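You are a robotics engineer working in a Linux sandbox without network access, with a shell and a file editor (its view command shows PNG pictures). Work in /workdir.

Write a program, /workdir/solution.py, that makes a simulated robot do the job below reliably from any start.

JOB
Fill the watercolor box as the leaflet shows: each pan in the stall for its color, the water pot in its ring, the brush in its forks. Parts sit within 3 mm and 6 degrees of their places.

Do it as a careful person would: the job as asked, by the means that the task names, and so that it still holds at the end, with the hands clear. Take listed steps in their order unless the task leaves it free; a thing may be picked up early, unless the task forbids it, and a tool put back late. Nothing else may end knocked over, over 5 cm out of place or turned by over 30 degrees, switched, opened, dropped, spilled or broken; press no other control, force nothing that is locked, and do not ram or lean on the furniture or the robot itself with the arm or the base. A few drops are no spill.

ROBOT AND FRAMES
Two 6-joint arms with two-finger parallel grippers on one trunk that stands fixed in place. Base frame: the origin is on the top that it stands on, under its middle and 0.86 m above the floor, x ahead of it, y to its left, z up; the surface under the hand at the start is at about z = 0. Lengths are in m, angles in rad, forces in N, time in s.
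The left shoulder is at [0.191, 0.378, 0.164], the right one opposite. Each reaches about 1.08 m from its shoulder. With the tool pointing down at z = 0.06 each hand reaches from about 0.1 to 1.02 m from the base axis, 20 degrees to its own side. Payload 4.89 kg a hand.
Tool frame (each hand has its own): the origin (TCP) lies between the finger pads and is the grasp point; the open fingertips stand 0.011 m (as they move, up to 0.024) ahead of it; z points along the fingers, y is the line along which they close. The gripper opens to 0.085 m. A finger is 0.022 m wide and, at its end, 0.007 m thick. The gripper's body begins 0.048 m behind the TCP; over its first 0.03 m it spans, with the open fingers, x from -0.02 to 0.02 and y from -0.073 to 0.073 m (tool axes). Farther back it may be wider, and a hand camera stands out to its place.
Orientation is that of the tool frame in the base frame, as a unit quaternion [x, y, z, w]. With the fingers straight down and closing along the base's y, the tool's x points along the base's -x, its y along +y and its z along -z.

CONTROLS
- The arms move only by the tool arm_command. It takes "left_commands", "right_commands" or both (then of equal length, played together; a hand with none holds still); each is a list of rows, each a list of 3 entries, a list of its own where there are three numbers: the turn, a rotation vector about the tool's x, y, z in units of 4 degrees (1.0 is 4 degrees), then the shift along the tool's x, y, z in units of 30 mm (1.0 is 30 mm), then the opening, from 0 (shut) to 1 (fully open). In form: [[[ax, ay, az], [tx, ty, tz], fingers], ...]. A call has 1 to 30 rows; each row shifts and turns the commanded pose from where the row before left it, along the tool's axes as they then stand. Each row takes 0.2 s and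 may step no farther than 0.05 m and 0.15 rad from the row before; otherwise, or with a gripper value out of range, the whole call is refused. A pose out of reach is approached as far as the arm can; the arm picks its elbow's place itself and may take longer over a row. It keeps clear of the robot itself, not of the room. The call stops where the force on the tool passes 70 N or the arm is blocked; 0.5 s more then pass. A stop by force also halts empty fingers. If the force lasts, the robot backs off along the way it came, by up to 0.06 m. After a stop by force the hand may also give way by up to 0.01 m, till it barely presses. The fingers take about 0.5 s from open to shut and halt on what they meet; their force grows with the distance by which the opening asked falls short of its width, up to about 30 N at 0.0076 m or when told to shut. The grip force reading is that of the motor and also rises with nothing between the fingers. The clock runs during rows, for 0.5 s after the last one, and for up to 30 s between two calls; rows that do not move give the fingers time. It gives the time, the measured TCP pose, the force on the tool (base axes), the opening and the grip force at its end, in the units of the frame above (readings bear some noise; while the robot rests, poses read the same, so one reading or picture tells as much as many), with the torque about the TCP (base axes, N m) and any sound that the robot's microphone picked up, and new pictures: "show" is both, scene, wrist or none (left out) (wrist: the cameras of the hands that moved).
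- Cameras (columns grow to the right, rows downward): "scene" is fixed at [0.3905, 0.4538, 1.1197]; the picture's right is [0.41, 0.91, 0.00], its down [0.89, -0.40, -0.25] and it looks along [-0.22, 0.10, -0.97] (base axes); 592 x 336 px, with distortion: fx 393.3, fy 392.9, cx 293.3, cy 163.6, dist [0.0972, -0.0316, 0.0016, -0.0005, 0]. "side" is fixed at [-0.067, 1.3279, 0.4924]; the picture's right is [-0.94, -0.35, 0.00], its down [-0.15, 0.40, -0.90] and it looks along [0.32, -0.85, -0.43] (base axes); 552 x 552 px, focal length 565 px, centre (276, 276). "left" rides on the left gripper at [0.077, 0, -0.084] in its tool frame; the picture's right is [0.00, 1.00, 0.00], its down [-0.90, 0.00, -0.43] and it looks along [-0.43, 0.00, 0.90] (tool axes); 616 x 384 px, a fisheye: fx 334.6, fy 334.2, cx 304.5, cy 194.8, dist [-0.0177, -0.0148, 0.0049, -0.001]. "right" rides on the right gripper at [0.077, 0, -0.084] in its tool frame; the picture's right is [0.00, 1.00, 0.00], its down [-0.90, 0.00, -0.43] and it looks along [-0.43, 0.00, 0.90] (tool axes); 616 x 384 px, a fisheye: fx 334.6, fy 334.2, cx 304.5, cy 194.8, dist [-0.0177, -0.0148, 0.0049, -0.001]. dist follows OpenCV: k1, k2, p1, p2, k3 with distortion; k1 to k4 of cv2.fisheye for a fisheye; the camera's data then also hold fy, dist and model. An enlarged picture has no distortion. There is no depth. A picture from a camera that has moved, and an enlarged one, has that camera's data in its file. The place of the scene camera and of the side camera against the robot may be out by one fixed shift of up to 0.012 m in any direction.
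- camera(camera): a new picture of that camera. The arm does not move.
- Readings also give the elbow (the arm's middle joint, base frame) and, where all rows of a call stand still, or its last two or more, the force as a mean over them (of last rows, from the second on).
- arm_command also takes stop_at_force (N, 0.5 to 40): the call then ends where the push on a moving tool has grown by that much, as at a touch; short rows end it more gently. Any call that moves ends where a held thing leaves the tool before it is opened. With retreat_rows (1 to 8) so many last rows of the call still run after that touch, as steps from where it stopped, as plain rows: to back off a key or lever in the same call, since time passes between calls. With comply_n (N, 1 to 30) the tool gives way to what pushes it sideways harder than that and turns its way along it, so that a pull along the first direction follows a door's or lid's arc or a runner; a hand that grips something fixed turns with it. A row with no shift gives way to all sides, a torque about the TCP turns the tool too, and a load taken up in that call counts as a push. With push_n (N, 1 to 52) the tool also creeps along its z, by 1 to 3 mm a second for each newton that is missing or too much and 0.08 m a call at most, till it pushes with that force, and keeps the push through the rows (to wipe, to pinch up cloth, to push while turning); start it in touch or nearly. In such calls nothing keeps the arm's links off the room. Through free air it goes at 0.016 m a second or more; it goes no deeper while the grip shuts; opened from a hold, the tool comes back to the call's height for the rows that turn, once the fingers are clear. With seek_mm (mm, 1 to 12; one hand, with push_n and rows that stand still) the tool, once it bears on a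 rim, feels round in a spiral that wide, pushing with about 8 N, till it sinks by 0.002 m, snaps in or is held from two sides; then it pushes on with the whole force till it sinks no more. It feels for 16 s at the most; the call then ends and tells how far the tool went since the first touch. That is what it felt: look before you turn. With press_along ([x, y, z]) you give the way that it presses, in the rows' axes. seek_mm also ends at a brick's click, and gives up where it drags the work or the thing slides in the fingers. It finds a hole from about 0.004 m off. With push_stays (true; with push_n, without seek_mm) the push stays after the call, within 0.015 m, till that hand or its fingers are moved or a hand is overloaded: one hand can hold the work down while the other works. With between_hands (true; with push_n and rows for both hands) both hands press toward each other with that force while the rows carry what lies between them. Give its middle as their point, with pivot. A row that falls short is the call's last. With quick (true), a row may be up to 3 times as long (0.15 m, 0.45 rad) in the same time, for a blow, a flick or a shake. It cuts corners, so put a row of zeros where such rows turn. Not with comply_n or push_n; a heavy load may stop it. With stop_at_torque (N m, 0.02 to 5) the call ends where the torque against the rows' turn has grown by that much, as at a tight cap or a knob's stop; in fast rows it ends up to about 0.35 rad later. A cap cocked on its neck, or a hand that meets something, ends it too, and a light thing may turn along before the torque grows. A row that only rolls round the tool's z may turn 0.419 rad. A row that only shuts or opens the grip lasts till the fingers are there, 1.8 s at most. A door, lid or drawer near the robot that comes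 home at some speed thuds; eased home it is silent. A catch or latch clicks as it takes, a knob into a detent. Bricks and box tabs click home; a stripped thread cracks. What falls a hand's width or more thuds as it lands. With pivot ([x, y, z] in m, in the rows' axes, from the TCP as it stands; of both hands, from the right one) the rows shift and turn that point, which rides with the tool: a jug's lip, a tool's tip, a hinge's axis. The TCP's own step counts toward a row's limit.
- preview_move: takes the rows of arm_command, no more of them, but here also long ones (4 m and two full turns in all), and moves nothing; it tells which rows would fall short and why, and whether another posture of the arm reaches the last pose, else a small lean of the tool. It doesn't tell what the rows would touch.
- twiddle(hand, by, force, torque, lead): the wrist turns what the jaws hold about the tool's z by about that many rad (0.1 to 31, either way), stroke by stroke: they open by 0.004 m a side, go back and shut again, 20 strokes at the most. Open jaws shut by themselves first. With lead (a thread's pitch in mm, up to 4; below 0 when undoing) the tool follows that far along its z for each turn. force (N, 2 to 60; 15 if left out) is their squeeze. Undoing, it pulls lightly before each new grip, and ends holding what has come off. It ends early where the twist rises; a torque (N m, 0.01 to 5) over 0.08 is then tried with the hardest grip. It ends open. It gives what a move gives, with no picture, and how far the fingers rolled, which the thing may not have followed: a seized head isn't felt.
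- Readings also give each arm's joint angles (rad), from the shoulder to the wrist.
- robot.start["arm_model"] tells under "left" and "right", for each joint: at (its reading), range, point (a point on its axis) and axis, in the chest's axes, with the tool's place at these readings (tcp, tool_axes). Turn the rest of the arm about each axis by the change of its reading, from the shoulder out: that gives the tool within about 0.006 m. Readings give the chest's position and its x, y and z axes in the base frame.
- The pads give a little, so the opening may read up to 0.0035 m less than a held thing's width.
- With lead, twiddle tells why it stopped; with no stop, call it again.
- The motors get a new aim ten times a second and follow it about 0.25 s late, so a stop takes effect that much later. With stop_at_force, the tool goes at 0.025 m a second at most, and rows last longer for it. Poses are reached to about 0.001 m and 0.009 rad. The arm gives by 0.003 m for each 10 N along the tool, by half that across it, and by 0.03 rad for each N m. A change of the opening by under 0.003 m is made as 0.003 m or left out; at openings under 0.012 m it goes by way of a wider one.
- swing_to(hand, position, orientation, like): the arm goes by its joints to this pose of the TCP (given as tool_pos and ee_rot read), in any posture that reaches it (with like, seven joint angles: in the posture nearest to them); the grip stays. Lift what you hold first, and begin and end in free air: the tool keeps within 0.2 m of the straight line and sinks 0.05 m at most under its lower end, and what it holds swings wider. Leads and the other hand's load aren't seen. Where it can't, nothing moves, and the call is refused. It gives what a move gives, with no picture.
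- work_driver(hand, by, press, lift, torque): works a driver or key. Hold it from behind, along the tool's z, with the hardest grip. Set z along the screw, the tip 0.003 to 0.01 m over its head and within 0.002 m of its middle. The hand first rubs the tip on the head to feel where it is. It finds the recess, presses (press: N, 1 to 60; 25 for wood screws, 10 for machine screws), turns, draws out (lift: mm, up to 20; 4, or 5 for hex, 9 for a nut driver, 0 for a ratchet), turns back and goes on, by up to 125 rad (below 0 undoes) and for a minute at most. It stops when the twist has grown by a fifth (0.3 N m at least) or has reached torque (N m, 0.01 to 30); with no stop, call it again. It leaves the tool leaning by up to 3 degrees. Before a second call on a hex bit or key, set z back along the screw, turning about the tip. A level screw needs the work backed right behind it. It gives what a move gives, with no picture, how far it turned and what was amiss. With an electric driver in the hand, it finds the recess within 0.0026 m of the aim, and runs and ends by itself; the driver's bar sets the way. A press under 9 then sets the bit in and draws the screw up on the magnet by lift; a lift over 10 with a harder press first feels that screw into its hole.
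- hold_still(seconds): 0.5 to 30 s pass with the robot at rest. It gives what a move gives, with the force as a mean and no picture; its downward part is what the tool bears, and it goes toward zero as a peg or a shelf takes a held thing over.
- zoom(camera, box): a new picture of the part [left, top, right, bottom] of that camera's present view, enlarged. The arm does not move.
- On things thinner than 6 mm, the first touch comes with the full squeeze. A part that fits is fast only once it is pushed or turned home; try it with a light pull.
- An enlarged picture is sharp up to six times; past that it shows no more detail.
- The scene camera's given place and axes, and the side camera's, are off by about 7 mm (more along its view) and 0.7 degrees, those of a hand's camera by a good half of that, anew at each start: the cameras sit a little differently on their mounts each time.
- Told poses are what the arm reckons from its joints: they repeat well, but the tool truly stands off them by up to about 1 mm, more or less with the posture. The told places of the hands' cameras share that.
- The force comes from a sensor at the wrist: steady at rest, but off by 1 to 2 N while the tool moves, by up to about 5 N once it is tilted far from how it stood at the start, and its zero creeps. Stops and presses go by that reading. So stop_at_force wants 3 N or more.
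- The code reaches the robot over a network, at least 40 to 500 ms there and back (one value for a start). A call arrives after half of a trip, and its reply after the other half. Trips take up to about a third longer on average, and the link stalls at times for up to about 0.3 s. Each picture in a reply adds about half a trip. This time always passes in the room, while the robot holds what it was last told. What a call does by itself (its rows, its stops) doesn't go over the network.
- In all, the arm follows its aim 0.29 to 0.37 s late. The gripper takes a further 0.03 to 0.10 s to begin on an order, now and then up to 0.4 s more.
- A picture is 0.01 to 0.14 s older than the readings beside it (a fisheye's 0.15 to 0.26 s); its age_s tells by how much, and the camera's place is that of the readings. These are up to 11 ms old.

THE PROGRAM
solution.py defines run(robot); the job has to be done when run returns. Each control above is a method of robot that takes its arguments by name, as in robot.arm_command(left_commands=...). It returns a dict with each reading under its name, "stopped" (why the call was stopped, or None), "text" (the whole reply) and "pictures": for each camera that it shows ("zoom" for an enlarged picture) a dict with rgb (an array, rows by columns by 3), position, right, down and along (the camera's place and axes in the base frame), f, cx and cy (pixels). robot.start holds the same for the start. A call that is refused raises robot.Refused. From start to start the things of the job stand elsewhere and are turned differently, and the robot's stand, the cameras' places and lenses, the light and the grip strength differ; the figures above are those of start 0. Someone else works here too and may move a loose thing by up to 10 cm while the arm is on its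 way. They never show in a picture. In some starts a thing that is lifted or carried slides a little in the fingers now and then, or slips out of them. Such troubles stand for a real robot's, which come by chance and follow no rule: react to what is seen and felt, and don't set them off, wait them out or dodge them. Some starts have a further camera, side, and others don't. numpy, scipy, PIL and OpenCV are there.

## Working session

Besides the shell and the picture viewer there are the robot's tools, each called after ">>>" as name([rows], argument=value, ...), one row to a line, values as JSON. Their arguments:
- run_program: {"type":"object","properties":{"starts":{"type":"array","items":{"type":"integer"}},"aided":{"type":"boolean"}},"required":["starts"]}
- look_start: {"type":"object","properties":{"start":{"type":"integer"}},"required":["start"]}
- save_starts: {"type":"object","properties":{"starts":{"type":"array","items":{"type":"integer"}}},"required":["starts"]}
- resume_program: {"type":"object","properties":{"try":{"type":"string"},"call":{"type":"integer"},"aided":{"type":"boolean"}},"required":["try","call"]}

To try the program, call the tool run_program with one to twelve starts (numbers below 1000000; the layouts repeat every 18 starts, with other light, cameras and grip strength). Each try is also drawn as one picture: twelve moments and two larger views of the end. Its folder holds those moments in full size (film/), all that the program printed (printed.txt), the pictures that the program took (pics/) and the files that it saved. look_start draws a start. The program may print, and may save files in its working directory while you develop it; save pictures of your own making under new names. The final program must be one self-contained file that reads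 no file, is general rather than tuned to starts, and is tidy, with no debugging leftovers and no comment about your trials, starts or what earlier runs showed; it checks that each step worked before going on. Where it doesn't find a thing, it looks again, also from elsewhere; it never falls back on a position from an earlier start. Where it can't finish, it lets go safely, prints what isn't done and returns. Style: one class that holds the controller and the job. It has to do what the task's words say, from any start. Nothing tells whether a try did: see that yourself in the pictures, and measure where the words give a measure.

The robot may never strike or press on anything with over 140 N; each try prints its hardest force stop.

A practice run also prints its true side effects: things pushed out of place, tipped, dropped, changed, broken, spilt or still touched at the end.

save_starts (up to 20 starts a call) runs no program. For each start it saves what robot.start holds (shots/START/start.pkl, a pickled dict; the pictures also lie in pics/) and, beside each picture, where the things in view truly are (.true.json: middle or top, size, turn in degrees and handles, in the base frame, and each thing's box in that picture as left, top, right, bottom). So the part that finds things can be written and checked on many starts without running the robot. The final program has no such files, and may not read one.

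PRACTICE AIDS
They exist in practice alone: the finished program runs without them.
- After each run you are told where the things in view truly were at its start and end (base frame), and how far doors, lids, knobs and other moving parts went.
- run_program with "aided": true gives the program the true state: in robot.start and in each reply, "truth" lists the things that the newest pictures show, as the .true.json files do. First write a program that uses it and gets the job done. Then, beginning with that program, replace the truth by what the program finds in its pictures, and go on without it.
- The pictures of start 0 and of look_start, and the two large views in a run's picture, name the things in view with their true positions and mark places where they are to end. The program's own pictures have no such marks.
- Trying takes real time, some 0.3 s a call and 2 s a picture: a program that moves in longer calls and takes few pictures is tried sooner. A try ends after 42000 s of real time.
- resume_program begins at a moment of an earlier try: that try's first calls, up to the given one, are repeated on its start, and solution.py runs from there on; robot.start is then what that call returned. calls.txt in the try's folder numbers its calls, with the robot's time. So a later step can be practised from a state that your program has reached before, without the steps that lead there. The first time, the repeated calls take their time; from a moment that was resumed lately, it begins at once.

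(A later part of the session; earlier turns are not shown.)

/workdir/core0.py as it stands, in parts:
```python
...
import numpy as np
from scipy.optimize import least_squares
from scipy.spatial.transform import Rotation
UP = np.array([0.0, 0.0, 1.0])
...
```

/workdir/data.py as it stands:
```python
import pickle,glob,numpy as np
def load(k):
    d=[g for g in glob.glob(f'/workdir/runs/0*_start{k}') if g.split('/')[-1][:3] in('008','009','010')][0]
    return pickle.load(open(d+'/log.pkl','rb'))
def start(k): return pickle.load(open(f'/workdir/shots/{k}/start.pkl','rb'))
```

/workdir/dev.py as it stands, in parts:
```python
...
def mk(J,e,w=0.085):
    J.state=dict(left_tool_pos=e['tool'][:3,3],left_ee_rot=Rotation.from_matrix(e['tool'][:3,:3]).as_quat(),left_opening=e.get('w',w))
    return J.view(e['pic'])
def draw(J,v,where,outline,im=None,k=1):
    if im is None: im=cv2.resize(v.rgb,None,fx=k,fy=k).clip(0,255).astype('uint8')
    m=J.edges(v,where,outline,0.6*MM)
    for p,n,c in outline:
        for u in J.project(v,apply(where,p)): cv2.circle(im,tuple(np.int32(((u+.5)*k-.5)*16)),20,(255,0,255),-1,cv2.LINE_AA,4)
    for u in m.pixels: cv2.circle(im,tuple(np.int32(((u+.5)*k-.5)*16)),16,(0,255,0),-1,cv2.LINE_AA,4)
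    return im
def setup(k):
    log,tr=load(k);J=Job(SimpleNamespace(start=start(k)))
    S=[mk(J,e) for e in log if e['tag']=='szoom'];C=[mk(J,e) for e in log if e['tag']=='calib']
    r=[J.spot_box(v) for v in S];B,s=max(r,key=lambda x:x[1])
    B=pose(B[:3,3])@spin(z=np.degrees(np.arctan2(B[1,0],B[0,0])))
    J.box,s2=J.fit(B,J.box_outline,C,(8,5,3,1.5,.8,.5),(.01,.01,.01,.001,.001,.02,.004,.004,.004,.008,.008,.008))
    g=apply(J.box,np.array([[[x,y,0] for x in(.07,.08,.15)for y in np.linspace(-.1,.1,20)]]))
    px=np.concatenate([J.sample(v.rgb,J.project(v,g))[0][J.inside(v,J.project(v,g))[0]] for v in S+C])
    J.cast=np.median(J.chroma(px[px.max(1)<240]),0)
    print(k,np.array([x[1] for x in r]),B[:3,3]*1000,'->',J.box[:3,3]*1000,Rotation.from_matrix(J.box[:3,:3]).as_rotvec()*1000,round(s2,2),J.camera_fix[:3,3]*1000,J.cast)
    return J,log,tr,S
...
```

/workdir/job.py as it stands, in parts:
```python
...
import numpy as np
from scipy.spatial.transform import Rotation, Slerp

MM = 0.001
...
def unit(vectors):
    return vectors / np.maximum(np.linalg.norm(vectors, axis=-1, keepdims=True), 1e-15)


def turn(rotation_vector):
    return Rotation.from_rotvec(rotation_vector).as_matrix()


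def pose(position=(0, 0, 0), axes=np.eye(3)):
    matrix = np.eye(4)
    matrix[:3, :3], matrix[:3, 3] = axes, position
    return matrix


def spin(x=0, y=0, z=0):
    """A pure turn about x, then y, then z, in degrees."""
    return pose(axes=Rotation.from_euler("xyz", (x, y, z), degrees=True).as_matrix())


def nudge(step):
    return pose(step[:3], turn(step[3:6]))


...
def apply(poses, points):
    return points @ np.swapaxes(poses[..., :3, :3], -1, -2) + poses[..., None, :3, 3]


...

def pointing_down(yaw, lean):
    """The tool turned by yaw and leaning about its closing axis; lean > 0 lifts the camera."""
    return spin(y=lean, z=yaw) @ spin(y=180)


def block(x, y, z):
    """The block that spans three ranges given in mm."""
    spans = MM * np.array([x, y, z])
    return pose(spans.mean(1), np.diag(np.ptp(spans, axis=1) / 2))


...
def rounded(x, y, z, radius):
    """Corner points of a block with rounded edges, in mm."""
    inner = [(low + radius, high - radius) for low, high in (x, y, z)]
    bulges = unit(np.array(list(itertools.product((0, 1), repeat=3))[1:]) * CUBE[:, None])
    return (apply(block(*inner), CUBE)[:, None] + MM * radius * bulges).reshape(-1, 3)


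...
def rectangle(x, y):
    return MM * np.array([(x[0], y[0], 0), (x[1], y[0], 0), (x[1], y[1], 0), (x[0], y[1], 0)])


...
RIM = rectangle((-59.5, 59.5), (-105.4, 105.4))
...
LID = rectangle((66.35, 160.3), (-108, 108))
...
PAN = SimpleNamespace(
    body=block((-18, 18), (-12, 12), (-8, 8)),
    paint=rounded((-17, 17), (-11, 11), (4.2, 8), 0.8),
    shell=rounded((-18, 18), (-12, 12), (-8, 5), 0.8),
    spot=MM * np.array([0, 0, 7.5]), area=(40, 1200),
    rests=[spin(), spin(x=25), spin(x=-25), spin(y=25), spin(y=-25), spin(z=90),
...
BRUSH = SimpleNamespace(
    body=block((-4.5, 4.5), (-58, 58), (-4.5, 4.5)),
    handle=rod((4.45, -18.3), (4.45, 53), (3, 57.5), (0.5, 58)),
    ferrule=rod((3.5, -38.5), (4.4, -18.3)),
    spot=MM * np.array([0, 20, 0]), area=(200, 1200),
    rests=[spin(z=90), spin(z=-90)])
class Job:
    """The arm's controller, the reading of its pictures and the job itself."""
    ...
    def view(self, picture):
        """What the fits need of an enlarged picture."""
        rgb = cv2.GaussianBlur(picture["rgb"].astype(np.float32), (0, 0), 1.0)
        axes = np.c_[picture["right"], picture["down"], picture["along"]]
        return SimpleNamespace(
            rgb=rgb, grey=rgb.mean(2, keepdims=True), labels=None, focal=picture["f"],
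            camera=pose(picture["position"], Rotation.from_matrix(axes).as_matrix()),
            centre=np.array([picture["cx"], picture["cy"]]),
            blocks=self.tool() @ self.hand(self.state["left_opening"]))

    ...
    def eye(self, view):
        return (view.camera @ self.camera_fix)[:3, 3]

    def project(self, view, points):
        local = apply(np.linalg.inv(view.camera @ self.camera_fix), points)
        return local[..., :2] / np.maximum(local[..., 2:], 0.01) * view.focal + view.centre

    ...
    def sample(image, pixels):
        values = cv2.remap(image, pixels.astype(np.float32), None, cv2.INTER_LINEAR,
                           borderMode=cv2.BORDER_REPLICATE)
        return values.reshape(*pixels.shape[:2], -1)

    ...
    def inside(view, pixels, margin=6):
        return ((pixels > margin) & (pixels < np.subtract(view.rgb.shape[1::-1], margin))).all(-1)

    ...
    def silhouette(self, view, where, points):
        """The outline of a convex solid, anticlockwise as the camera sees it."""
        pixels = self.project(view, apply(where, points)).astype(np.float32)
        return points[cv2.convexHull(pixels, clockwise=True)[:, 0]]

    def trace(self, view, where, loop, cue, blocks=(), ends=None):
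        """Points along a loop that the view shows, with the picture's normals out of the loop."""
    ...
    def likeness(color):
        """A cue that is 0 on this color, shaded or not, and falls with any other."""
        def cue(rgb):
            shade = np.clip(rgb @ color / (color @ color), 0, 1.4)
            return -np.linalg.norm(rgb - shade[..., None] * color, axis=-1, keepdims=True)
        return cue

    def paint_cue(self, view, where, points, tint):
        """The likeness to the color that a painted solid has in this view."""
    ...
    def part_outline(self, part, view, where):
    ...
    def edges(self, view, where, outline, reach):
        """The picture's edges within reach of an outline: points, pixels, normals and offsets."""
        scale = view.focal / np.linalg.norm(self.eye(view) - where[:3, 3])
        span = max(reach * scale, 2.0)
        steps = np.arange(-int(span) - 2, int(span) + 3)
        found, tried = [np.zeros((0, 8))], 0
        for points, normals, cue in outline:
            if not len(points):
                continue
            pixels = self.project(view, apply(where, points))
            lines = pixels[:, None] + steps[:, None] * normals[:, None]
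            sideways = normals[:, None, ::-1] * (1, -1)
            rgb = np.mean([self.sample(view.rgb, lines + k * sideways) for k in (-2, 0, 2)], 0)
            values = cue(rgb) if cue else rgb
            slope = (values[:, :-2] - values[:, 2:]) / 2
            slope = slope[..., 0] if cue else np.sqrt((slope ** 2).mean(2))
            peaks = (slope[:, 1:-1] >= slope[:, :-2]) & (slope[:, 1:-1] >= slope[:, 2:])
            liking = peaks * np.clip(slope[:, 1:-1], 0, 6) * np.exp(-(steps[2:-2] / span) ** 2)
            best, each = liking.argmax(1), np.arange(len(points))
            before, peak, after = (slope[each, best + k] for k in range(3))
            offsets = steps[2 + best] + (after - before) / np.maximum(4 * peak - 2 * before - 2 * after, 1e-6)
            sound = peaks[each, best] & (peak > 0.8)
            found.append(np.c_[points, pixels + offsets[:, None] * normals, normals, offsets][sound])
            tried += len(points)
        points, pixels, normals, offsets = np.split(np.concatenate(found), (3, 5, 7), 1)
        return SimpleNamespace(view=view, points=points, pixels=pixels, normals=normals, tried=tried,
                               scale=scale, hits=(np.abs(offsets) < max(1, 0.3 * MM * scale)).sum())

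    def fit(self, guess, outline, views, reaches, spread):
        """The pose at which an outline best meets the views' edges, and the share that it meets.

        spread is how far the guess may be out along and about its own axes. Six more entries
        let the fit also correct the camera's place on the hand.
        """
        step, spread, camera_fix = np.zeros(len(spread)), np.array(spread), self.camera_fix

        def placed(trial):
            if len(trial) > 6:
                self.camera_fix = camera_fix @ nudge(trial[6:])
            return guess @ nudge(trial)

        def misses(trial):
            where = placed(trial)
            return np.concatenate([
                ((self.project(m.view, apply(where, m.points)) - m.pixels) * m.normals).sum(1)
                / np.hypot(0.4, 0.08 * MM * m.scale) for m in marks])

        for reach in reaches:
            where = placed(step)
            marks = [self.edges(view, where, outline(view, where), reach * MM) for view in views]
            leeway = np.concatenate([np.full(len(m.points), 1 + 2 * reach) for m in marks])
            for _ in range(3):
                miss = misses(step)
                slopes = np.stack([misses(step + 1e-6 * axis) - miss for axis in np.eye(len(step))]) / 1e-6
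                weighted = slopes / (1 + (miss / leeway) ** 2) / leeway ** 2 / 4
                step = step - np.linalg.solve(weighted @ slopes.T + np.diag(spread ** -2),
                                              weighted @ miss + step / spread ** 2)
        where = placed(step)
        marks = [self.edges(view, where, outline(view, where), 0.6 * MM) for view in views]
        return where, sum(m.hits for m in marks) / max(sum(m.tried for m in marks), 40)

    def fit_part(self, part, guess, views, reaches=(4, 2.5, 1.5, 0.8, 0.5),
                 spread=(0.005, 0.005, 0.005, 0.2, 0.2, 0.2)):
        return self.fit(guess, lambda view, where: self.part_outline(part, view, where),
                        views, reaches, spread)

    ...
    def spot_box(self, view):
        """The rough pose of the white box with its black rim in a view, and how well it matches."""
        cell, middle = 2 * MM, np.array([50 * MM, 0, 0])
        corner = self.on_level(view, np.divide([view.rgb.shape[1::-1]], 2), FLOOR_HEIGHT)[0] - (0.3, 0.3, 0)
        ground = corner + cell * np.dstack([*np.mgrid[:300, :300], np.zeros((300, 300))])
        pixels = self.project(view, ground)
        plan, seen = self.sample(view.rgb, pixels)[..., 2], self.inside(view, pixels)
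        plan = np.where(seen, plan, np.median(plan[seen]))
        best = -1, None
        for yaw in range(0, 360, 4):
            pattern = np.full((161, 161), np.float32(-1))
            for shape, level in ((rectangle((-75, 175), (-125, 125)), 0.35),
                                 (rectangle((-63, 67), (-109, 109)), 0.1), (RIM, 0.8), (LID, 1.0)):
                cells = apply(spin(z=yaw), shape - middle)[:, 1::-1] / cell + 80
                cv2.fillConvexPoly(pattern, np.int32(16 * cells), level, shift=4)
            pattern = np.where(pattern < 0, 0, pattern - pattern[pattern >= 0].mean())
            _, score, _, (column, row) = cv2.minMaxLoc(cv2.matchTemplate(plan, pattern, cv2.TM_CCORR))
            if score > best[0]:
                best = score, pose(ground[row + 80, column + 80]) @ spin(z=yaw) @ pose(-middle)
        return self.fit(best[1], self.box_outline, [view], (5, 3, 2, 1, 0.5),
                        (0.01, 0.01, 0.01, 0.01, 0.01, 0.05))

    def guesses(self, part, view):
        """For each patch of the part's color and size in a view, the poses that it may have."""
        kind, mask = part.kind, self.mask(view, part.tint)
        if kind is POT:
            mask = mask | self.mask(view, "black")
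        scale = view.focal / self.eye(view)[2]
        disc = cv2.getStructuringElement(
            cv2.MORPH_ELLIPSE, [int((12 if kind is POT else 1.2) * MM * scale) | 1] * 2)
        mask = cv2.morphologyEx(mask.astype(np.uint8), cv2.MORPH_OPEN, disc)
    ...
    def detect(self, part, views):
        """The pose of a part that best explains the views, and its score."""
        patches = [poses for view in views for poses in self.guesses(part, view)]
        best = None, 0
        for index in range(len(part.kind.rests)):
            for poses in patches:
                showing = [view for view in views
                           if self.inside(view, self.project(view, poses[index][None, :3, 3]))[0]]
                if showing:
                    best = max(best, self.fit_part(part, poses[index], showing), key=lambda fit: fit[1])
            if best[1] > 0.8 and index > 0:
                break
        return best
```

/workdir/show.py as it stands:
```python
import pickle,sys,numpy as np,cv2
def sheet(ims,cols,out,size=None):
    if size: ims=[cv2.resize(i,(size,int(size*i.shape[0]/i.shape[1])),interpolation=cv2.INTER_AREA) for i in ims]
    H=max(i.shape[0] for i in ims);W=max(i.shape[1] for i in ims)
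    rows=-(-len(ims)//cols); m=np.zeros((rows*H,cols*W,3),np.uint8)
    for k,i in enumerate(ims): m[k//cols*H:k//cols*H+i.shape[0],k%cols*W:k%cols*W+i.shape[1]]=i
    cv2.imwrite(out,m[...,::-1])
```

```bash
cd /workdir && sed -i 's/self.hand(self.state\["left_opening"\]))/self.hand(self.state["left_opening"])[:7])/' job.py && time python dev.py
```

```text
0 [0.08 0.28 0.14 0.13] [284.92 467.71  17.55] -> [282.47 467.67  16.59] [  -0.31   -0.3  1564.95] 0.11 [-1.33  1.79 -3.66] [ 0.05 -0.12]
1 [0.1  0.33 0.82 0.14] [230.31 526.43  15.27] -> [230.45 519.87  11.95] [-0.62  1.01  0.64] 0.84 [-4.19 -0.33  3.65] [ 0.09 -0.14]
2 [0.05 0.3  0.82 0.09] [228.65 523.16  14.74] -> [229.64 520.3   11.77] [ 0.94 -0.47 -6.39] 0.86 [0.33 0.03 2.43] [ 0.1  -0.14]
3 [0.16 0.31 0.77 0.13] [230.97 517.47  11.28] -> [230.32 519.24  11.91] [ 0.45  0.16 -1.57] 0.87 [ 2.13 -0.06  0.1 ] [ 0.02 -0.07]
4 [0.08 0.17 0.84 0.12] [224.92 523.48  11.89] -> [230.32 519.16  12.63] [-1.2   1.32  5.75] 0.82 [-2.25  1.99 -0.25] [ 0.03 -0.09]
5 [0.07 0.25 0.77 0.1 ] [229.19 516.67  18.22] -> [230.97 520.04  12.54] [-0.4   0.34 -1.25] 0.87 [1.88 0.81 6.64] [ 0.07 -0.12]
6 [0.12 0.31 0.75 0.18] [235.64 517.95   5.03] -> [232.26 519.65  12.08] [-0.2   0.11 -0.7 ] 0.86 [ 2.7  -0.59 -6.76] [ 0.1  -0.13]
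7 [0.09 0.24 0.84 0.14] [232.02 522.84  14.48] -> [231.03 521.06  12.46] [ 0.41 -0.3  -1.36] 0.91 [-1.89 -1.2   2.31] [ 0.1  -0.13]
8 [0.13 0.28 0.82 0.11] [228.96 519.87  10.26] -> [230.41 519.91  12.07] [ 0.71 -0.72 -7.44] 0.87 [ 1.67  0.5  -1.87] [ 0.05 -0.13]
9 [0.07 0.98 0.81 0.08] [230.23 520.18  13.43] -> [230.1  519.64  12.12] [ 0.2  -0.19 -4.51] 0.86 [ 0.53 -2.25  1.8 ] [ 0.02 -0.08]
10 [0.14 0.28 0.86 0.11] [237.35 521.06   6.97] -> [230.95 518.55  12.15] [-0.76  1.18  2.02] 0.85 [-2.54 -5.06 -4.96] [ 0.03 -0.07]
11 [0.06 0.16 0.83 0.12] [225.7  517.43  19.23] -> [229.67 519.23  12.28] [-0.27 -0.39 -2.99] 0.85 [0.85 1.95 7.97] [ 0.03 -0.07]
12 [0.1  0.26 0.85 0.13] [230.43 521.07   7.24] -> [231.81 519.59  12.8 ] [-0.14 -0.   -2.51] 0.9 [ 0.73 -1.17 -6.24] [ 0.08 -0.14]
13 [0.13 0.29 0.79 0.13] [225.89 519.43  11.67] -> [230.09 520.4   12.21] [ 0.75  0.13 -2.06] 0.9 [ 1.47  1.63 -0.45] [ 0.04 -0.08]
14 [0.09 0.97 0.85 0.12] [226.55 518.24  20.04] -> [230.28 520.35  11.6 ] [ 0.35 -0.03 -4.2 ] 0.86 [-0.73  1.29  8.13] [-0.02 -0.04]
15 [0.05 0.16 0.79 0.12] [232.02 519.59  11.07] -> [230.97 518.48  12.28] [-1.13 -0.26 -5.22] 0.88 [-0.7   1.84 -0.29] [ 0.09 -0.14]
16 [0.11 0.23 0.81 0.1 ] [235.05 519.35  15.29] -> [230.52 520.2   12.33] [-0.28 -0.73 -3.57] 0.89 [ 0.14 -1.92  3.79] [ 0.08 -0.16]
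17 [0.13 0.97 0.84 0.15] [223.86 518.56  16.1 ] -> [226.09 516.89  12.39] [ 0.04 -0.22  0.19] 0.32 [-0.72 -3.68  3.1 ] [ 0.11 -0.14]
real	0m40.628s
user	0m40.007s
sys	0m0.761s
```

```bash
cd /workdir && python - <<'E'
s=open('job.py').read()
a=s.index('    def fit(self, guess');b=s.index('    def fit_part')
s=s[:a]+'''    def fit(self, guess, outline, views, reaches, spread):
        """The pose at which an outline best meets the views' edges, and the share that it meets.

        The edges are sought within each of the reaches (mm) in turn. spread is how far the guess
        may be out along and about its own axes.
        """
        def marks_near(where, reach):
            return [self.edges(view, where, outline(view, where), reach * MM) for view in views]

        def misses(marks, step):
            where = guess @ nudge(step)
            return np.concatenate([
                ((self.project(m.view, apply(where, m.points)) - m.pixels) * m.normals).sum(1)
                / np.hypot(0.4, 0.08 * MM * m.scale) for m in marks])

        step, spread = np.zeros(6), np.array(spread)
        for reach in reaches:
            marks, leeway = marks_near(guess @ nudge(step), reach), 1 + 2 * reach
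            for _ in range(3):
                miss = misses(marks, step)
                slopes = np.stack([misses(marks, step + 1e-6 * axis) - miss for axis in np.eye(6)]) / 1e-6
                weighted = slopes / (leeway ** 2 + miss ** 2) / 4
                step = step - np.linalg.solve(weighted @ slopes.T + np.diag(spread ** -2),
                                              weighted @ miss + step / spread ** 2)
        marks = marks_near(guess @ nudge(step), 0.6)
        return guess @ nudge(step), sum(m.hits for m in marks) / max(sum(m.tried for m in marks), 40)

'''+s[b:]
a=s.index('        best = -1, None\n        for yaw');b=s.index('    def guesses')
s=s[:a]+'''        matches = []
        for yaw in range(0, 360, 3):
            pattern = np.full((181, 181), np.float32(-1))
            for shape, level in ((rectangle((-75, 175), (-125, 125)), 0.45),
                                 (rectangle((-63, 67), (-109, 109)), 0.0), (RIM, 0.9), (LID, 1.0)):
                cells = apply(spin(z=yaw), shape - middle)[:, 1::-1] / cell + 90
                cv2.fillConvexPoly(pattern, np.int32(16 * cells), level, shift=4)
            pattern = np.where(pattern < 0, 0, pattern - pattern[pattern >= 0].mean())
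            _, match, _, (column, row) = cv2.minMaxLoc(cv2.matchTemplate(plan, pattern, cv2.TM_CCORR))
            matches.append((match, pose(ground[row + 90, column + 90]) @ spin(z=yaw) @ pose(-middle)))
        first = np.argmax([match for match, _ in matches]) % 30
        quarters = [max((matches[k + shift] for shift in range(-3, 1)), key=score_first)[1]
                    for k in range(first, 120, 30)]
        return max((self.fit(guess, self.box_outline, [view], (6, 4, 2, 1, 0.5),
                             (0.01, 0.01, 0.01, 0.01, 0.01, 0.05)) for guess in quarters), key=score_last)

    def calibrate(self, sightings):
        """Sets the box's pose and the camera's place on the hand so that the sightings agree."""
        corners, guess = np.r_[RIM, LID[[0, 3]]], self.box
        seen = [self.project(view, apply(where, corners)) for view, where in sightings]

        def misses(step):
            self.box, self.camera_fix = guess @ nudge(step), nudge(step[6:])
            angles = [(self.project(view, apply(self.box, corners)) - pixels) / view.focal
                      for (view, _), pixels in zip(sightings, seen)]
            return np.r_[np.ravel(angles) / 0.002, step / np.repeat([0.02, 0.001, 0.05, 0.004, 0.008], [3, 2, 1, 3, 3])]

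        misses(least_squares(misses, np.zeros(12), loss="soft_l1", x_scale=MM).x)

'''+s[b:]
s=s.replace('''        first = np.argmax([match for match, _ in matches]) % 30
        quarters = [max((matches[k + shift] for shift in range(-3, 1)), key=score_first)[1]
                    for k in range(first, 120, 30)]
        return max((self.fit(guess, self.box_outline, [view], (6, 4, 2, 1, 0.5),
                             (0.01, 0.01, 0.01, 0.01, 0.01, 0.05)) for guess in quarters), key=score_last)
''','''        first = np.argmax([match for _, match in matches])
        quarters = [best([matches[(first + quarter + k) % 120] for k in range(-2, 3)])[0]
                    for quarter in range(0, 120, 30)]
        return best(self.fit(guess, self.box_outline, [view], (6, 4, 2, 1, 0.5),
                             (0.01, 0.01, 0.01, 0.01, 0.01, 0.05)) for guess in quarters)
''').replace("matches.append((match, pose(ground[row + 90, column + 90]) @ spin(z=yaw) @ pose(-middle)))","matches.append((pose(ground[row + 90, column + 90]) @ spin(z=yaw) @ pose(-middle), match))")
s=s.replace('''def pointing_down''','''def best(scored):
    """Of (thing, score) pairs, the one with the highest score."""
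    return max(scored, key=lambda pair: pair[1], default=(None, 0))


def pointing_down''')
s=s.replace("from scipy.spatial","from scipy.optimize import least_squares\nfrom scipy.spatial")
s=s.replace("plan, seen = self.sample(view.rgb, pixels)[..., 2], self.inside(view, pixels)","plan, seen = np.log(8 + self.sample(view.rgb, pixels)[..., 2]), self.inside(view, pixels)")
s=s.replace("best, each = liking.argmax(1)","pick, each = liking.argmax(1)").replace("slope[each, best + k]","slope[each, pick + k]").replace("steps[2 + best]","steps[2 + pick]").replace("peaks[each, best]","peaks[each, pick]")
a=s.index('        best = None, 0\n')
s=s[:a]+'''        fits = []
        for index in range(len(part.kind.rests)):
            for poses in patches:
                showing = [view for view in views
                           if self.inside(view, self.project(view, poses[index][None, :3, 3]))[0]]
                if showing:
                    fits.append(self.fit_part(part, poses[index], showing))
            if index and best(fits)[1] > 0.8:
                break
        return best(fits)
'''
open('job.py','w').write(s)
s=open('dev.py').read()
s=s.replace("""    B=pose(B[:3,3])@spin(z=np.degrees(np.arctan2(B[1,0],B[0,0])))
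    J.box,s2=J.fit(B,J.box_outline,C,(8,5,3,1.5,.8,.5),(.01,.01,.01,.001,.001,.02,.004,.004,.004,.008,.008,.008))
""","""    J.box=pose(B[:3,3])@spin(z=np.degrees(np.arctan2(B[1,0],B[0,0])))
    r2=[J.spot_box(v) for v in C];r+=r2
    J.calibrate([(v,x[0]) for v,x in zip(S+C,r) if x[1]>.6]);s2=0
""").replace("B[:3,3]*1000,'->',","")
open('dev.py','w').write(s)
E
time python dev.py
```

```text
0 [0.09 0.97 0.84 0.14 0.96 0.91 0.91 0.93 0.94 0.97 0.89] [231.73 519.33  12.11] [-0.09  0.03  0.64] 0 [-3.78 -0.84 -8.09] [ 0.05 -0.11]
1 [0.12 0.97 0.82 0.18 0.94 0.89 0.84 0.86 0.9  0.97 0.89] [230.43 519.82  11.89] [-0.46 -0.02 -1.51] 0 [-4.54 -0.79  3.66] [ 0.09 -0.14]
2 [0.1  0.98 0.82 0.13 0.95 0.89 0.89 0.88 0.9  0.96 0.86] [229.57 520.31  11.71] [0.2  0.07 0.47] 0 [0.91 0.23 2.51] [ 0.1  -0.14]
3 [0.12 0.99 0.77 0.15 0.95 0.81 0.89 0.85 0.94 0.96 0.86] [230.27 519.2   11.8 ] [0.08 0.03 2.18] 0 [ 2.25 -0.15  0.15] [ 0.02 -0.07]
4 [0.12 0.97 0.84 0.15 0.94 0.92 0.89 0.91 0.89 0.97 0.64] [230.21 519.1   11.94] [-1.43 -0.16 -1.61] 0 [-3.06  2.1   0.49] [ 0.03 -0.09]
5 [0.16 0.98 0.51 0.17 0.94 0.87 0.87 0.84 0.92 0.96 0.9 ] [230.89 520.    12.48] [-0.18  0.08 -0.65] 0 [2.37 0.53 6.67] [ 0.07 -0.12]
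6 [0.2  1.   0.75 0.15 0.95 0.84 0.8  0.85 0.94 0.97 0.85] [232.27 519.6   11.98] [-0.2   0.02  0.16] 0 [ 2.81 -0.48 -6.7 ] [ 0.1  -0.13]
7 [0.15 0.97 0.84 0.17 0.95 0.92 0.92 0.93 0.95 0.96 0.88] [231.   521.05  12.37] [ 0.11  0.   -0.48] 0 [-1.46 -1.18  2.44] [ 0.1  -0.13]
8 [0.16 0.98 0.82 0.14 0.94 0.87 0.91 0.91 0.89 0.98 0.93] [230.35 519.92  11.97] [0.13 0.02 2.45] 0 [ 1.64  0.79 -1.7 ] [ 0.05 -0.13]
9 [0.19 0.98 0.81 0.15 0.95 0.88 0.8  0.87 0.89 0.96 0.86] [230.05 519.64  12.02] [-0.05  0.02  0.29] 0 [ 0.83 -2.28  1.83] [ 0.02 -0.08]
10 [0.2  0.98 0.85 0.14 0.94 0.88 0.89 0.51 0.95 0.97 0.87] [231.01 518.43  12.32] [-0.25 -0.    0.24] 0 [-2.82 -4.79 -5.18] [ 0.03 -0.07]
11 [0.14 0.98 0.83 0.12 0.94 0.89 0.89 0.85 0.86 0.96 0.9 ] [229.69 519.26  12.28] [-0.18 -0.    0.05] 0 [1.61 2.01 8.04] [ 0.03 -0.07]
12 [0.11 1.   0.85 0.12 0.96 0.89 0.89 0.91 0.9  0.97 0.83] [231.76 519.6   12.5 ] [-0.35 -0.12 -0.87] 0 [ 1.09 -1.11 -5.87] [ 0.08 -0.14]
13 [0.13 0.98 0.79 0.19 0.95 0.87 0.9  0.88 0.9  0.96 0.88] [230.05 520.39  12.13] [ 0.22 -0.03  0.99] 0 [ 1.64  1.65 -0.36] [ 0.04 -0.08]
14 [0.09 0.97 0.85 0.12 0.94 0.91 0.91 0.86 0.93 0.97 0.88] [230.29 520.29  11.52] [0.19 0.   0.42] 0 [-0.77  1.72  8.25] [-0.02 -0.04]
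15 [0.11 0.99 0.79 0.11 0.94 0.85 0.89 0.85 0.94 0.96 0.87] [230.88 518.41  12.1 ] [-0.46  0.02 -0.86] 0 [-0.63  1.85 -0.06] [ 0.09 -0.14]
16 [0.18 0.98 0.81 0.09 0.94 0.88 0.88 0.85 0.93 0.96 0.88] [230.49 520.17  12.24] [-0.19  0.02 -0.25] 0 [ 0.66 -1.97  3.87] [ 0.08 -0.16]
17 [0.15 0.97 0.84 0.16 0.94 0.87 0.92 0.91 0.91 0.96 0.82] [231.31 521.41  11.63] [ 0.15 -0.14  2.37] 0 [3.57 3.41 5.29] [ 0.11 -0.14]
real	1m58.643s
user	1m57.720s
sys	0m0.878s
```

```bash
cd /workdir && cat > t1.py <<'E'
from dev import *
import sys
cal=pickle.load(open('cal.pkl','rb'))
def err(J,T,t,kind):
    d=(T[:3,3]-(J.box[:3,3]-[.23065,.52,.012])-t['centre'])*1000
    tilt=np.degrees(np.arccos(abs(T[2,2])))
    return d,tilt-t['tilt']
for k in map(int,sys.argv[1:]):
    log,tr=load(k);J=Job(SimpleNamespace(start=start(k)));J.box,J.camera_fix,J.cast=cal[k]
    S=[mk(J,e) for e in log if e['tag']=='szoom'];t0=time.time()
    tr=[t for t in tr if t['name'] in('paint pan','water pot','pocket brush')];out=[];rec=[]
    for p in J.parts:
        p.pose,s=J.detect(p,S)
        if p.pose is None: print(k,p.name,'none');continue
        t=min(tr,key=lambda t:np.linalg.norm(p.pose[:3,3]-t['centre']))
        V=[mk(J,e) for e in log if e['tag']=='part' and e['thing']['centre']==t['centre']]
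        T2,s2=J.fit_part(p,p.pose,V);one=[J.fit_part(p,p.pose,[v]) for v in V]
        d,dt=err(J,p.pose,t,p.kind);d2,dt2=err(J,T2,t,p.kind)
        ax=1 if p.kind is BRUSH else 2
        o=[((T[:3,3]-T2[:3,3])*1000,np.degrees(np.arccos(min(1,T[:3,ax]@T2[:3,ax]))),x) for T,x in one]
        bad=np.linalg.norm(d)>3 or s<.7 or s2<.7 or np.linalg.norm(d2)>2 or any(np.linalg.norm(a)>1.5 or b>3 or c<.65 for a,b,c in o)
        if bad or len(sys.argv)<3: print(k,'%-11s'%p.name,'%.2f'%s,d.round(1),'%.0f |'%dt,'%.2f'%s2,d2.round(1),'%.0f |'%dt2,*['%s %.1f %.2f'%(a.round(1),b,c) for a,b,c in o])
        rec.append((p.name,T2,t))
        out+=[draw(J,v,T2,J.part_outline(p,v,T2)) for v in V]
    pickle.dump(rec,open(f'viz/rec{k}.pkl','wb'))
    if len(sys.argv)<3: sheet([o[100:516,100:516] for o in out],6,'viz/a.png',320);print(time.time()-t0)
E
python t1.py 14
```

```text
Traceback (most recent call last):
  File "/workdir/t1.py", line 13, in <module>
    p.pose,s=J.detect(p,S)
             ~~~~~~~~^^^^^
  File "/workdir/job.py", line 489, in detect
    fits.append(self.fit_part(part, poses[index], showing))
                ~~~~~~~~~~~~~^^^^^^^^^^^^^^^^^^^^^^^^^^^^^
  File "/workdir/job.py", line 407, in fit_part
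    return self.fit(guess, lambda view, where: self.part_outline(part, view, where),
           ~~~~~~~~^^^^^^^^^^^^^^^^^^^^^^^^^^^^^^^^^^^^^^^^^^^^^^^^^^^^^^^^^^^^^^^^^
  File "/workdir/job.py", line 395, in fit
    marks, leeway = marks_near(guess @ nudge(step), reach), 1 + 2 * reach
                    ~~~~~~~~~~^^^^^^^^^^^^^^^^^^^^^^^^^^^^
  File "/workdir/job.py", line 385, in marks_near
    return [self.edges(view, where, outline(view, where), reach * MM) for view in views]
                                    ~~~~~~~^^^^^^^^^^^^^
  File "/workdir/job.py", line 407, in <lambda>
    return self.fit(guess, lambda view, where: self.part_outline(part, view, where),
                                               ~~~~~~~~~~~~~~~~~^^^^^^^^^^^^^^^^^^^
  File "/workdir/job.py", line 335, in part_outline
    return [solid(PAN.paint[PAN.paint[:, 2] > 4.9 * MM],
            ~~~~~^^^^^^^^^^^^^^^^^^^^^^^^^^^^^^^^^^^^^^^
  File "/workdir/job.py", line 330, in solid
    return self.trace(view, where, self.silhouette(view, where, points), cue,
                                   ~~~~~~~~~~~~~~~^^^^^^^^^^^^^^^^^^^^^
  File "/workdir/job.py", line 276, in silhouette
    return points[cv2.convexHull(pixels, clockwise=True)[:, 0]]
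           ~~~~~~^^^^^^^^^^^^^^^^^^^^^^^^^^^^^^^^^^^^^^^^^^^^^^
IndexError: arrays used as indices must be of integer (or boolean) type
```

View /workdir/viz/a.png

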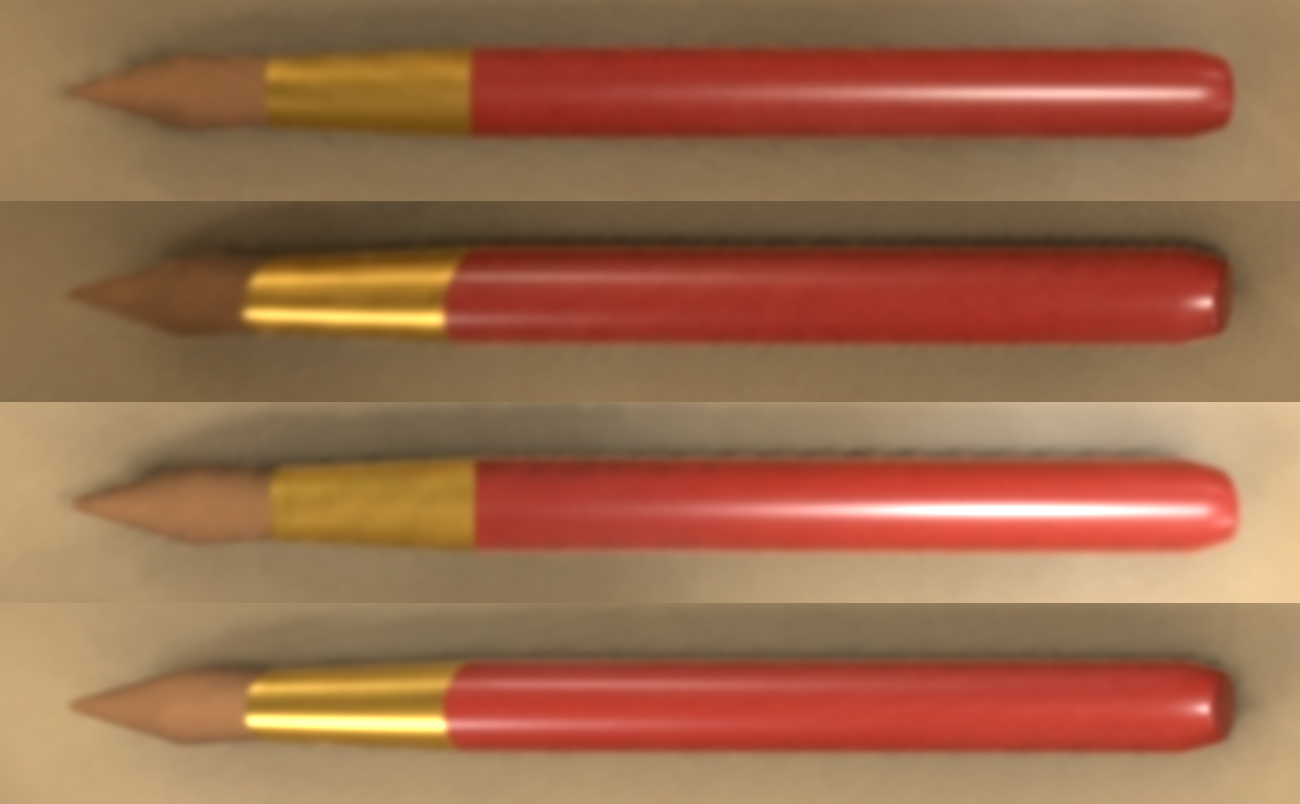

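```bash
cd /workdir && sed -i 's/cv2.convexHull(pixels, clockwise=True)/cv2.convexHull(pixels, clockwise=True, returnPoints=False)/' job.py && python t1.py 14 2>&1 | tail -20
```

```text
14 purple pan  0.93 [-0.5  0.3  0.1] 3 | 0.43 [-0.6  0.1  0.5] 4 | [-0.1  1.1  3. ] 3.4 0.67 [ 0.4 -1.2  3.4] 5.5 0.70
14 orange pan  0.76 [-0.3  0.3  0.9] 2 | 0.76 [-0.4  0.3  0.6] 2 | [ 0.4 -0.   3.2] 4.7 0.98 [-0.2  0.4  0.7] 0.5 0.86
14 pink pan    0.88 [-0.3 -0.1  0.7] -1 | 0.64 [-0.8  0.5  0.9] -1 | [-0.4 -0.1 -1.7] 4.1 0.73 [ 0.5 -0.2 -0.7] 1.6 0.70
14 red pan     0.86 [-0.1 -0.6 -0.5] 4 | 0.79 [ 0.1 -0.4 -0. ] 2 | [-0.1 -0.6  3.6] 2.9 1.00 [0.1 0.6 1.1] 0.3 0.95
14 yellow pan  0.67 [ 1.4  0.2 -0.9] 12 | 0.50 [-0.4 -0.6  0.8] 4 | [1.  0.7 2. ] 4.1 0.64 [-0.8 -0.3  3.3] 3.5 0.68
14 black pan   0.89 [ 0.  -0.3  0.4] -2 | 0.66 [ 0.7 -0.8 -0.8] -3 | [-1.  -0.5  3.5] 2.7 0.82 [ 0.7 -0.4 -1.3] 1.0 0.84
14 teal pan    0.98 [ 0.9  0.4 -1.3] 9 | 0.61 [ 0.1 -0.5  1.1] 13 | [-0.3  1.6  2.7] 9.7 0.76 [-0.8 -0.4  2.4] 16.0 0.69
14 brown pan   0.83 [ 0.1 -0.2  0.2] 4 | 0.75 [-0.   0.   0.2] 3 | [-0.7 -0.3  4.4] 5.5 1.00 [-0.1  0.5  0.8] 0.6 0.95
14 green pan   0.96 [-0.1 -0.2  0.4] 1 | 0.60 [-0.2 -0.3  0.3] 2 | [0.6 0.1 3. ] 6.1 0.77 [-0.6 -0.6  2.4] 1.8 0.76
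14 blue pan    0.99 [0.  0.1 0.4] 6 | 0.51 [-0.3 -0.4 -0. ] 4 | [0.7 0.7 3.1] 5.3 0.68 [0.2 0.9 1. ] 4.5 0.88
14 water pot   0.60 [ 0.7 -2.   5.6] 5 | 0.42 [-0.1 -0.2  2.2] -1 | [ 0.6 -0.9 -6. ] 1.1 0.38 [-0.5  0.8 -2.1] 1.0 0.80
14 brush       0.77 [-0.4  1.   0.6] -7 | 0.87 [-0.1  0.6  0.2] -5 | [-0.  -0.2 -1.1] 1.8 0.97 [ 0.5 -0.4 -1.3] 0.6 0.85
12.965074300765991
```

View /workdir/viz/a.png

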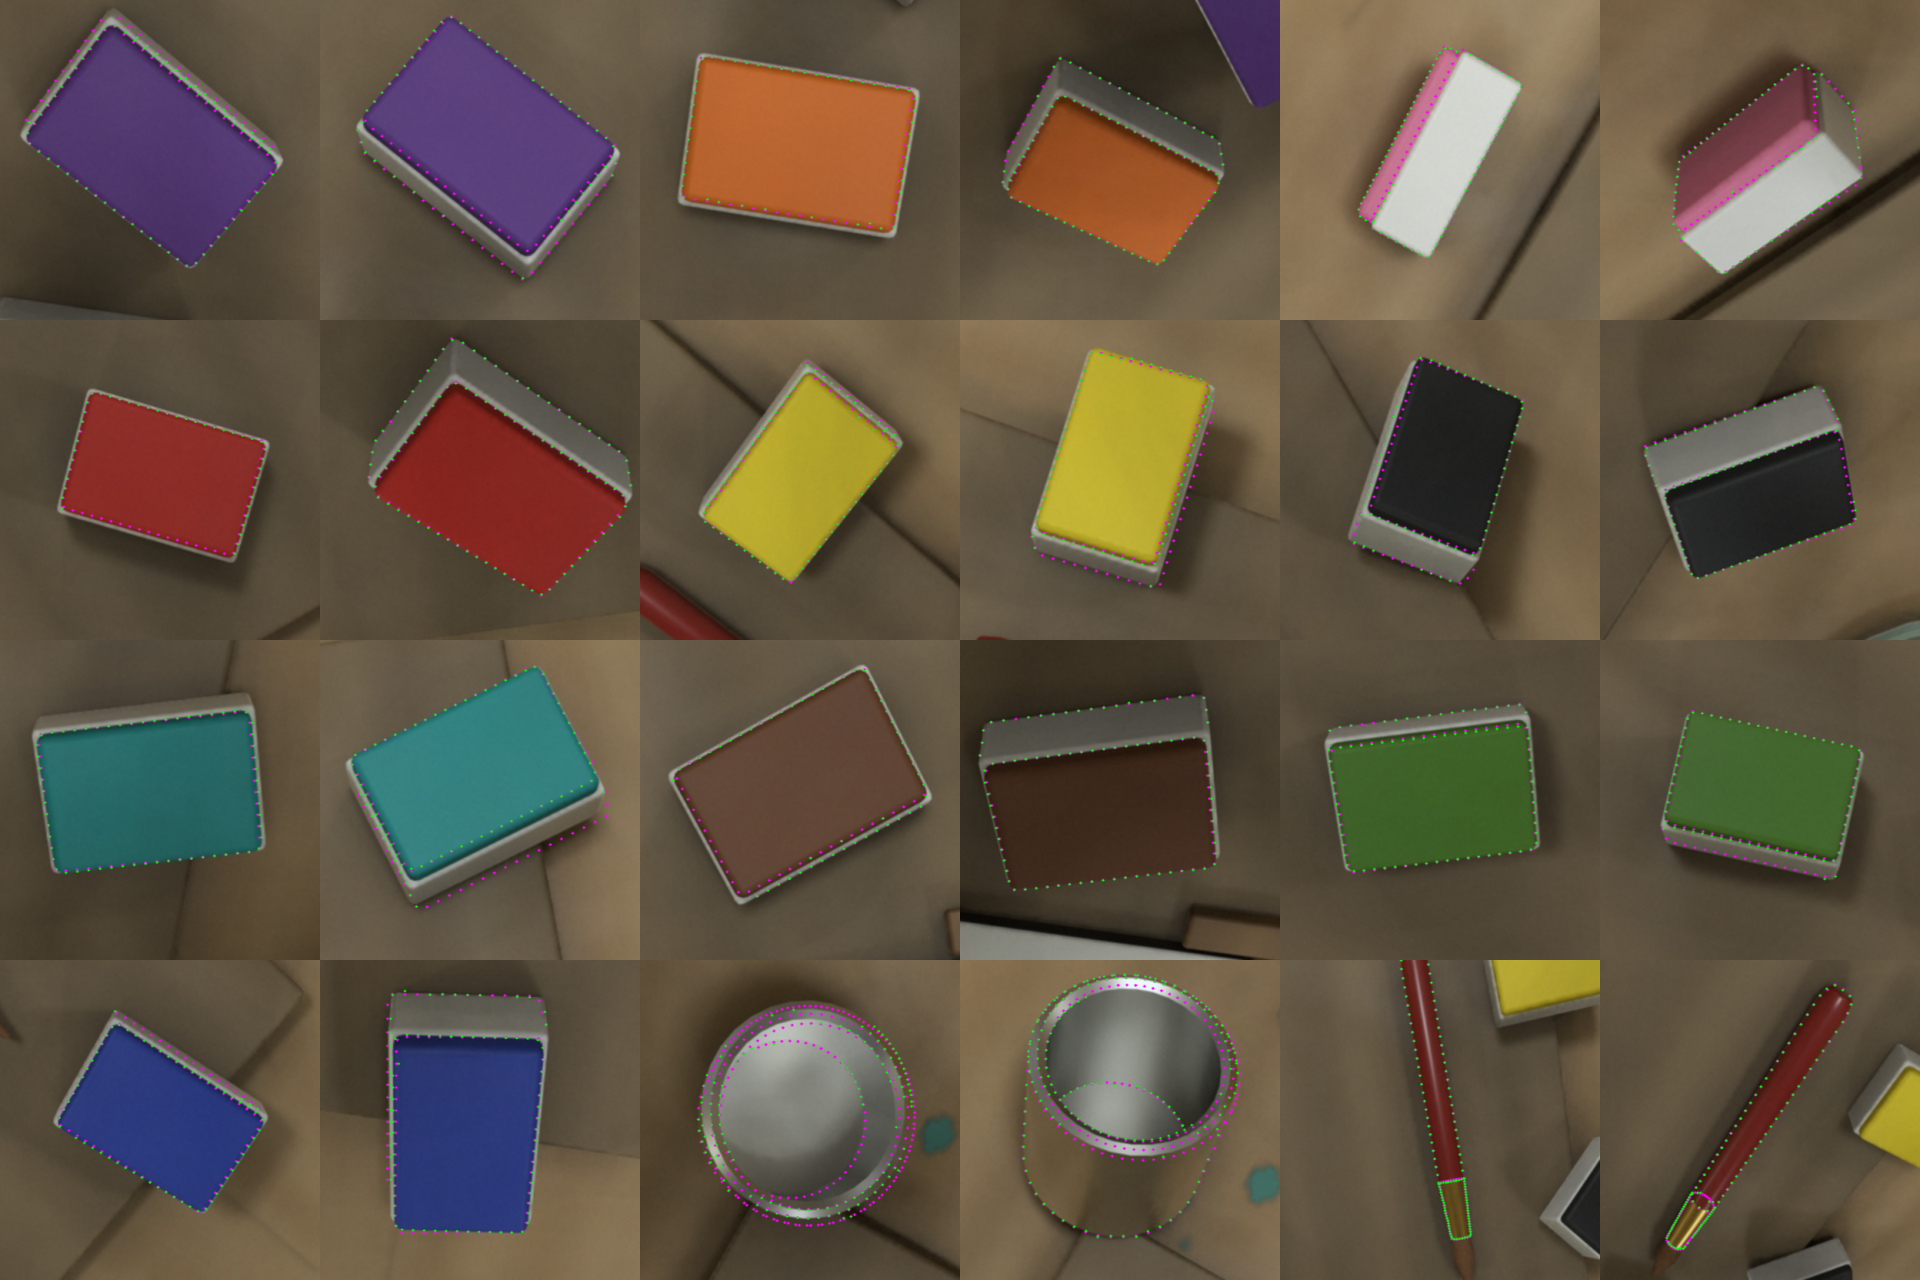

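```bash
cd /workdir && sed -i 's/liking = peaks \* np.clip(slope\[:, 1:-1\], 0, 6) \* np.exp/liking = peaks * np.maximum(slope[:, 1:-1], 0) * np.exp/' job.py && for k in 3 7 13; do python t1.py $k 99 2>/dev/null >/dev/null; done; cat > g7.py <<'E'
from dev import *
from scipy.optimize import minimize
cal=pickle.load(open('cal.pkl','rb'));D=[]
def geom(g):
    PAN.paint=rounded((-g[0],g[0]),(-g[1],g[1]),(g[2]-g[3],8),g[3]);PAN.paint=PAN.paint[PAN.paint[:,2]>(g[2]-.01)*MM]
    PAN.shell=rounded((-18,18),(-12,12),(-8,g[2]),g[4]);PAN.z=g[2]
def outline(self,part,view,where):
    def solid(points,cue,*own): return self.trace(view,where,self.silhouette(view,where,points),cue,[where@p for p in own])
    white=255*np.exp([self.cast[0],0,self.cast[1]])
    return [solid(PAN.paint,self.paint_cue(view,where,PAN.paint,part.tint),block((-17.7,17.7),(-11.7,11.7),(-8,PAN.z-.2))),solid(PAN.shell,self.likeness(white),block((-18.3,18.3),(-12.3,12.3),(PAN.z+.1,9)))]
Job.part_outline=outline
geom([17.3,11.3,4,1,1])
for k in(14,3,7,13):
    log,tr=load(k);J=Job(SimpleNamespace(start=start(k)));J.box,J.camera_fix,J.cast=cal[k]
    for p,(n,T,t) in zip(J.parts[:10],pickle.load(open(f'viz/rec{k}.pkl','rb'))):
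        V=[mk(J,e) for e in log if e['tag']=='part' and e['thing']['centre']==t['centre']]
        T,s=J.fit_part(p,T,V)
        if s>.5:
            for v in V:
                T1,s1=J.fit_part(p,T,[v],(1.5,.8,.5));D.append([J,p,v,T1,T])
print(len(D))
def cost(g,pr=False):
    geom(g);c=[];dd=[]
    for d in D:
        J,p,v,T1,T=d
        T1,s=J.fit_part(p,T1,[v],(.6,));m=J.edges(v,T1,J.part_outline(p,v,T1),.6*MM)
        r=((J.project(v,apply(T1,m.points))-m.pixels)*m.normals).sum(1)/m.scale*1000
        c.append(np.log1p((r/.05)**2).mean());dd.append((T1[:3,3]-T[:3,3])@unit(J.eye(v)-T[:3,3])*1000)
        if pr:d[3]=T1
    if pr: print(np.array(g),np.mean(c),np.median(dd),np.std(dd))
    return np.mean(c)
g=np.array([17.3,11.3,4,1,1])
for it in range(3):
    cost(g,1)
    for i in range(5):
        h=[.1,.1,.25,.25,.25][i]/(1+it*.5);e=np.eye(5)[i]*h;a,b,c=cost(g-e),cost(g),cost(g+e)
        g=g+e*np.clip((a-c)/max(2*(a+c-2*b),1e-6),-2,2)
cost(g,1)
E
time python g7.py
```

```text
78
[17.3 11.3  4.   1.   1. ] 0.6390402918863609 -0.5093093171744509 0.6941724082440179
[17.32 11.27  4.5   1.5   1.  ] 0.484865273804147 0.5102451836616169 0.7744324152484655
[17.27 11.27  4.34  1.39  1.  ] 0.3939040630491182 0.5917709876496177 0.705191194504758
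[17.26 11.27  4.31  1.4   0.75] 0.40876191281874297 0.45282125853623933 0.7273466452751054
real	0m50.331s
user	0m48.422s
sys	0m1.885s
```

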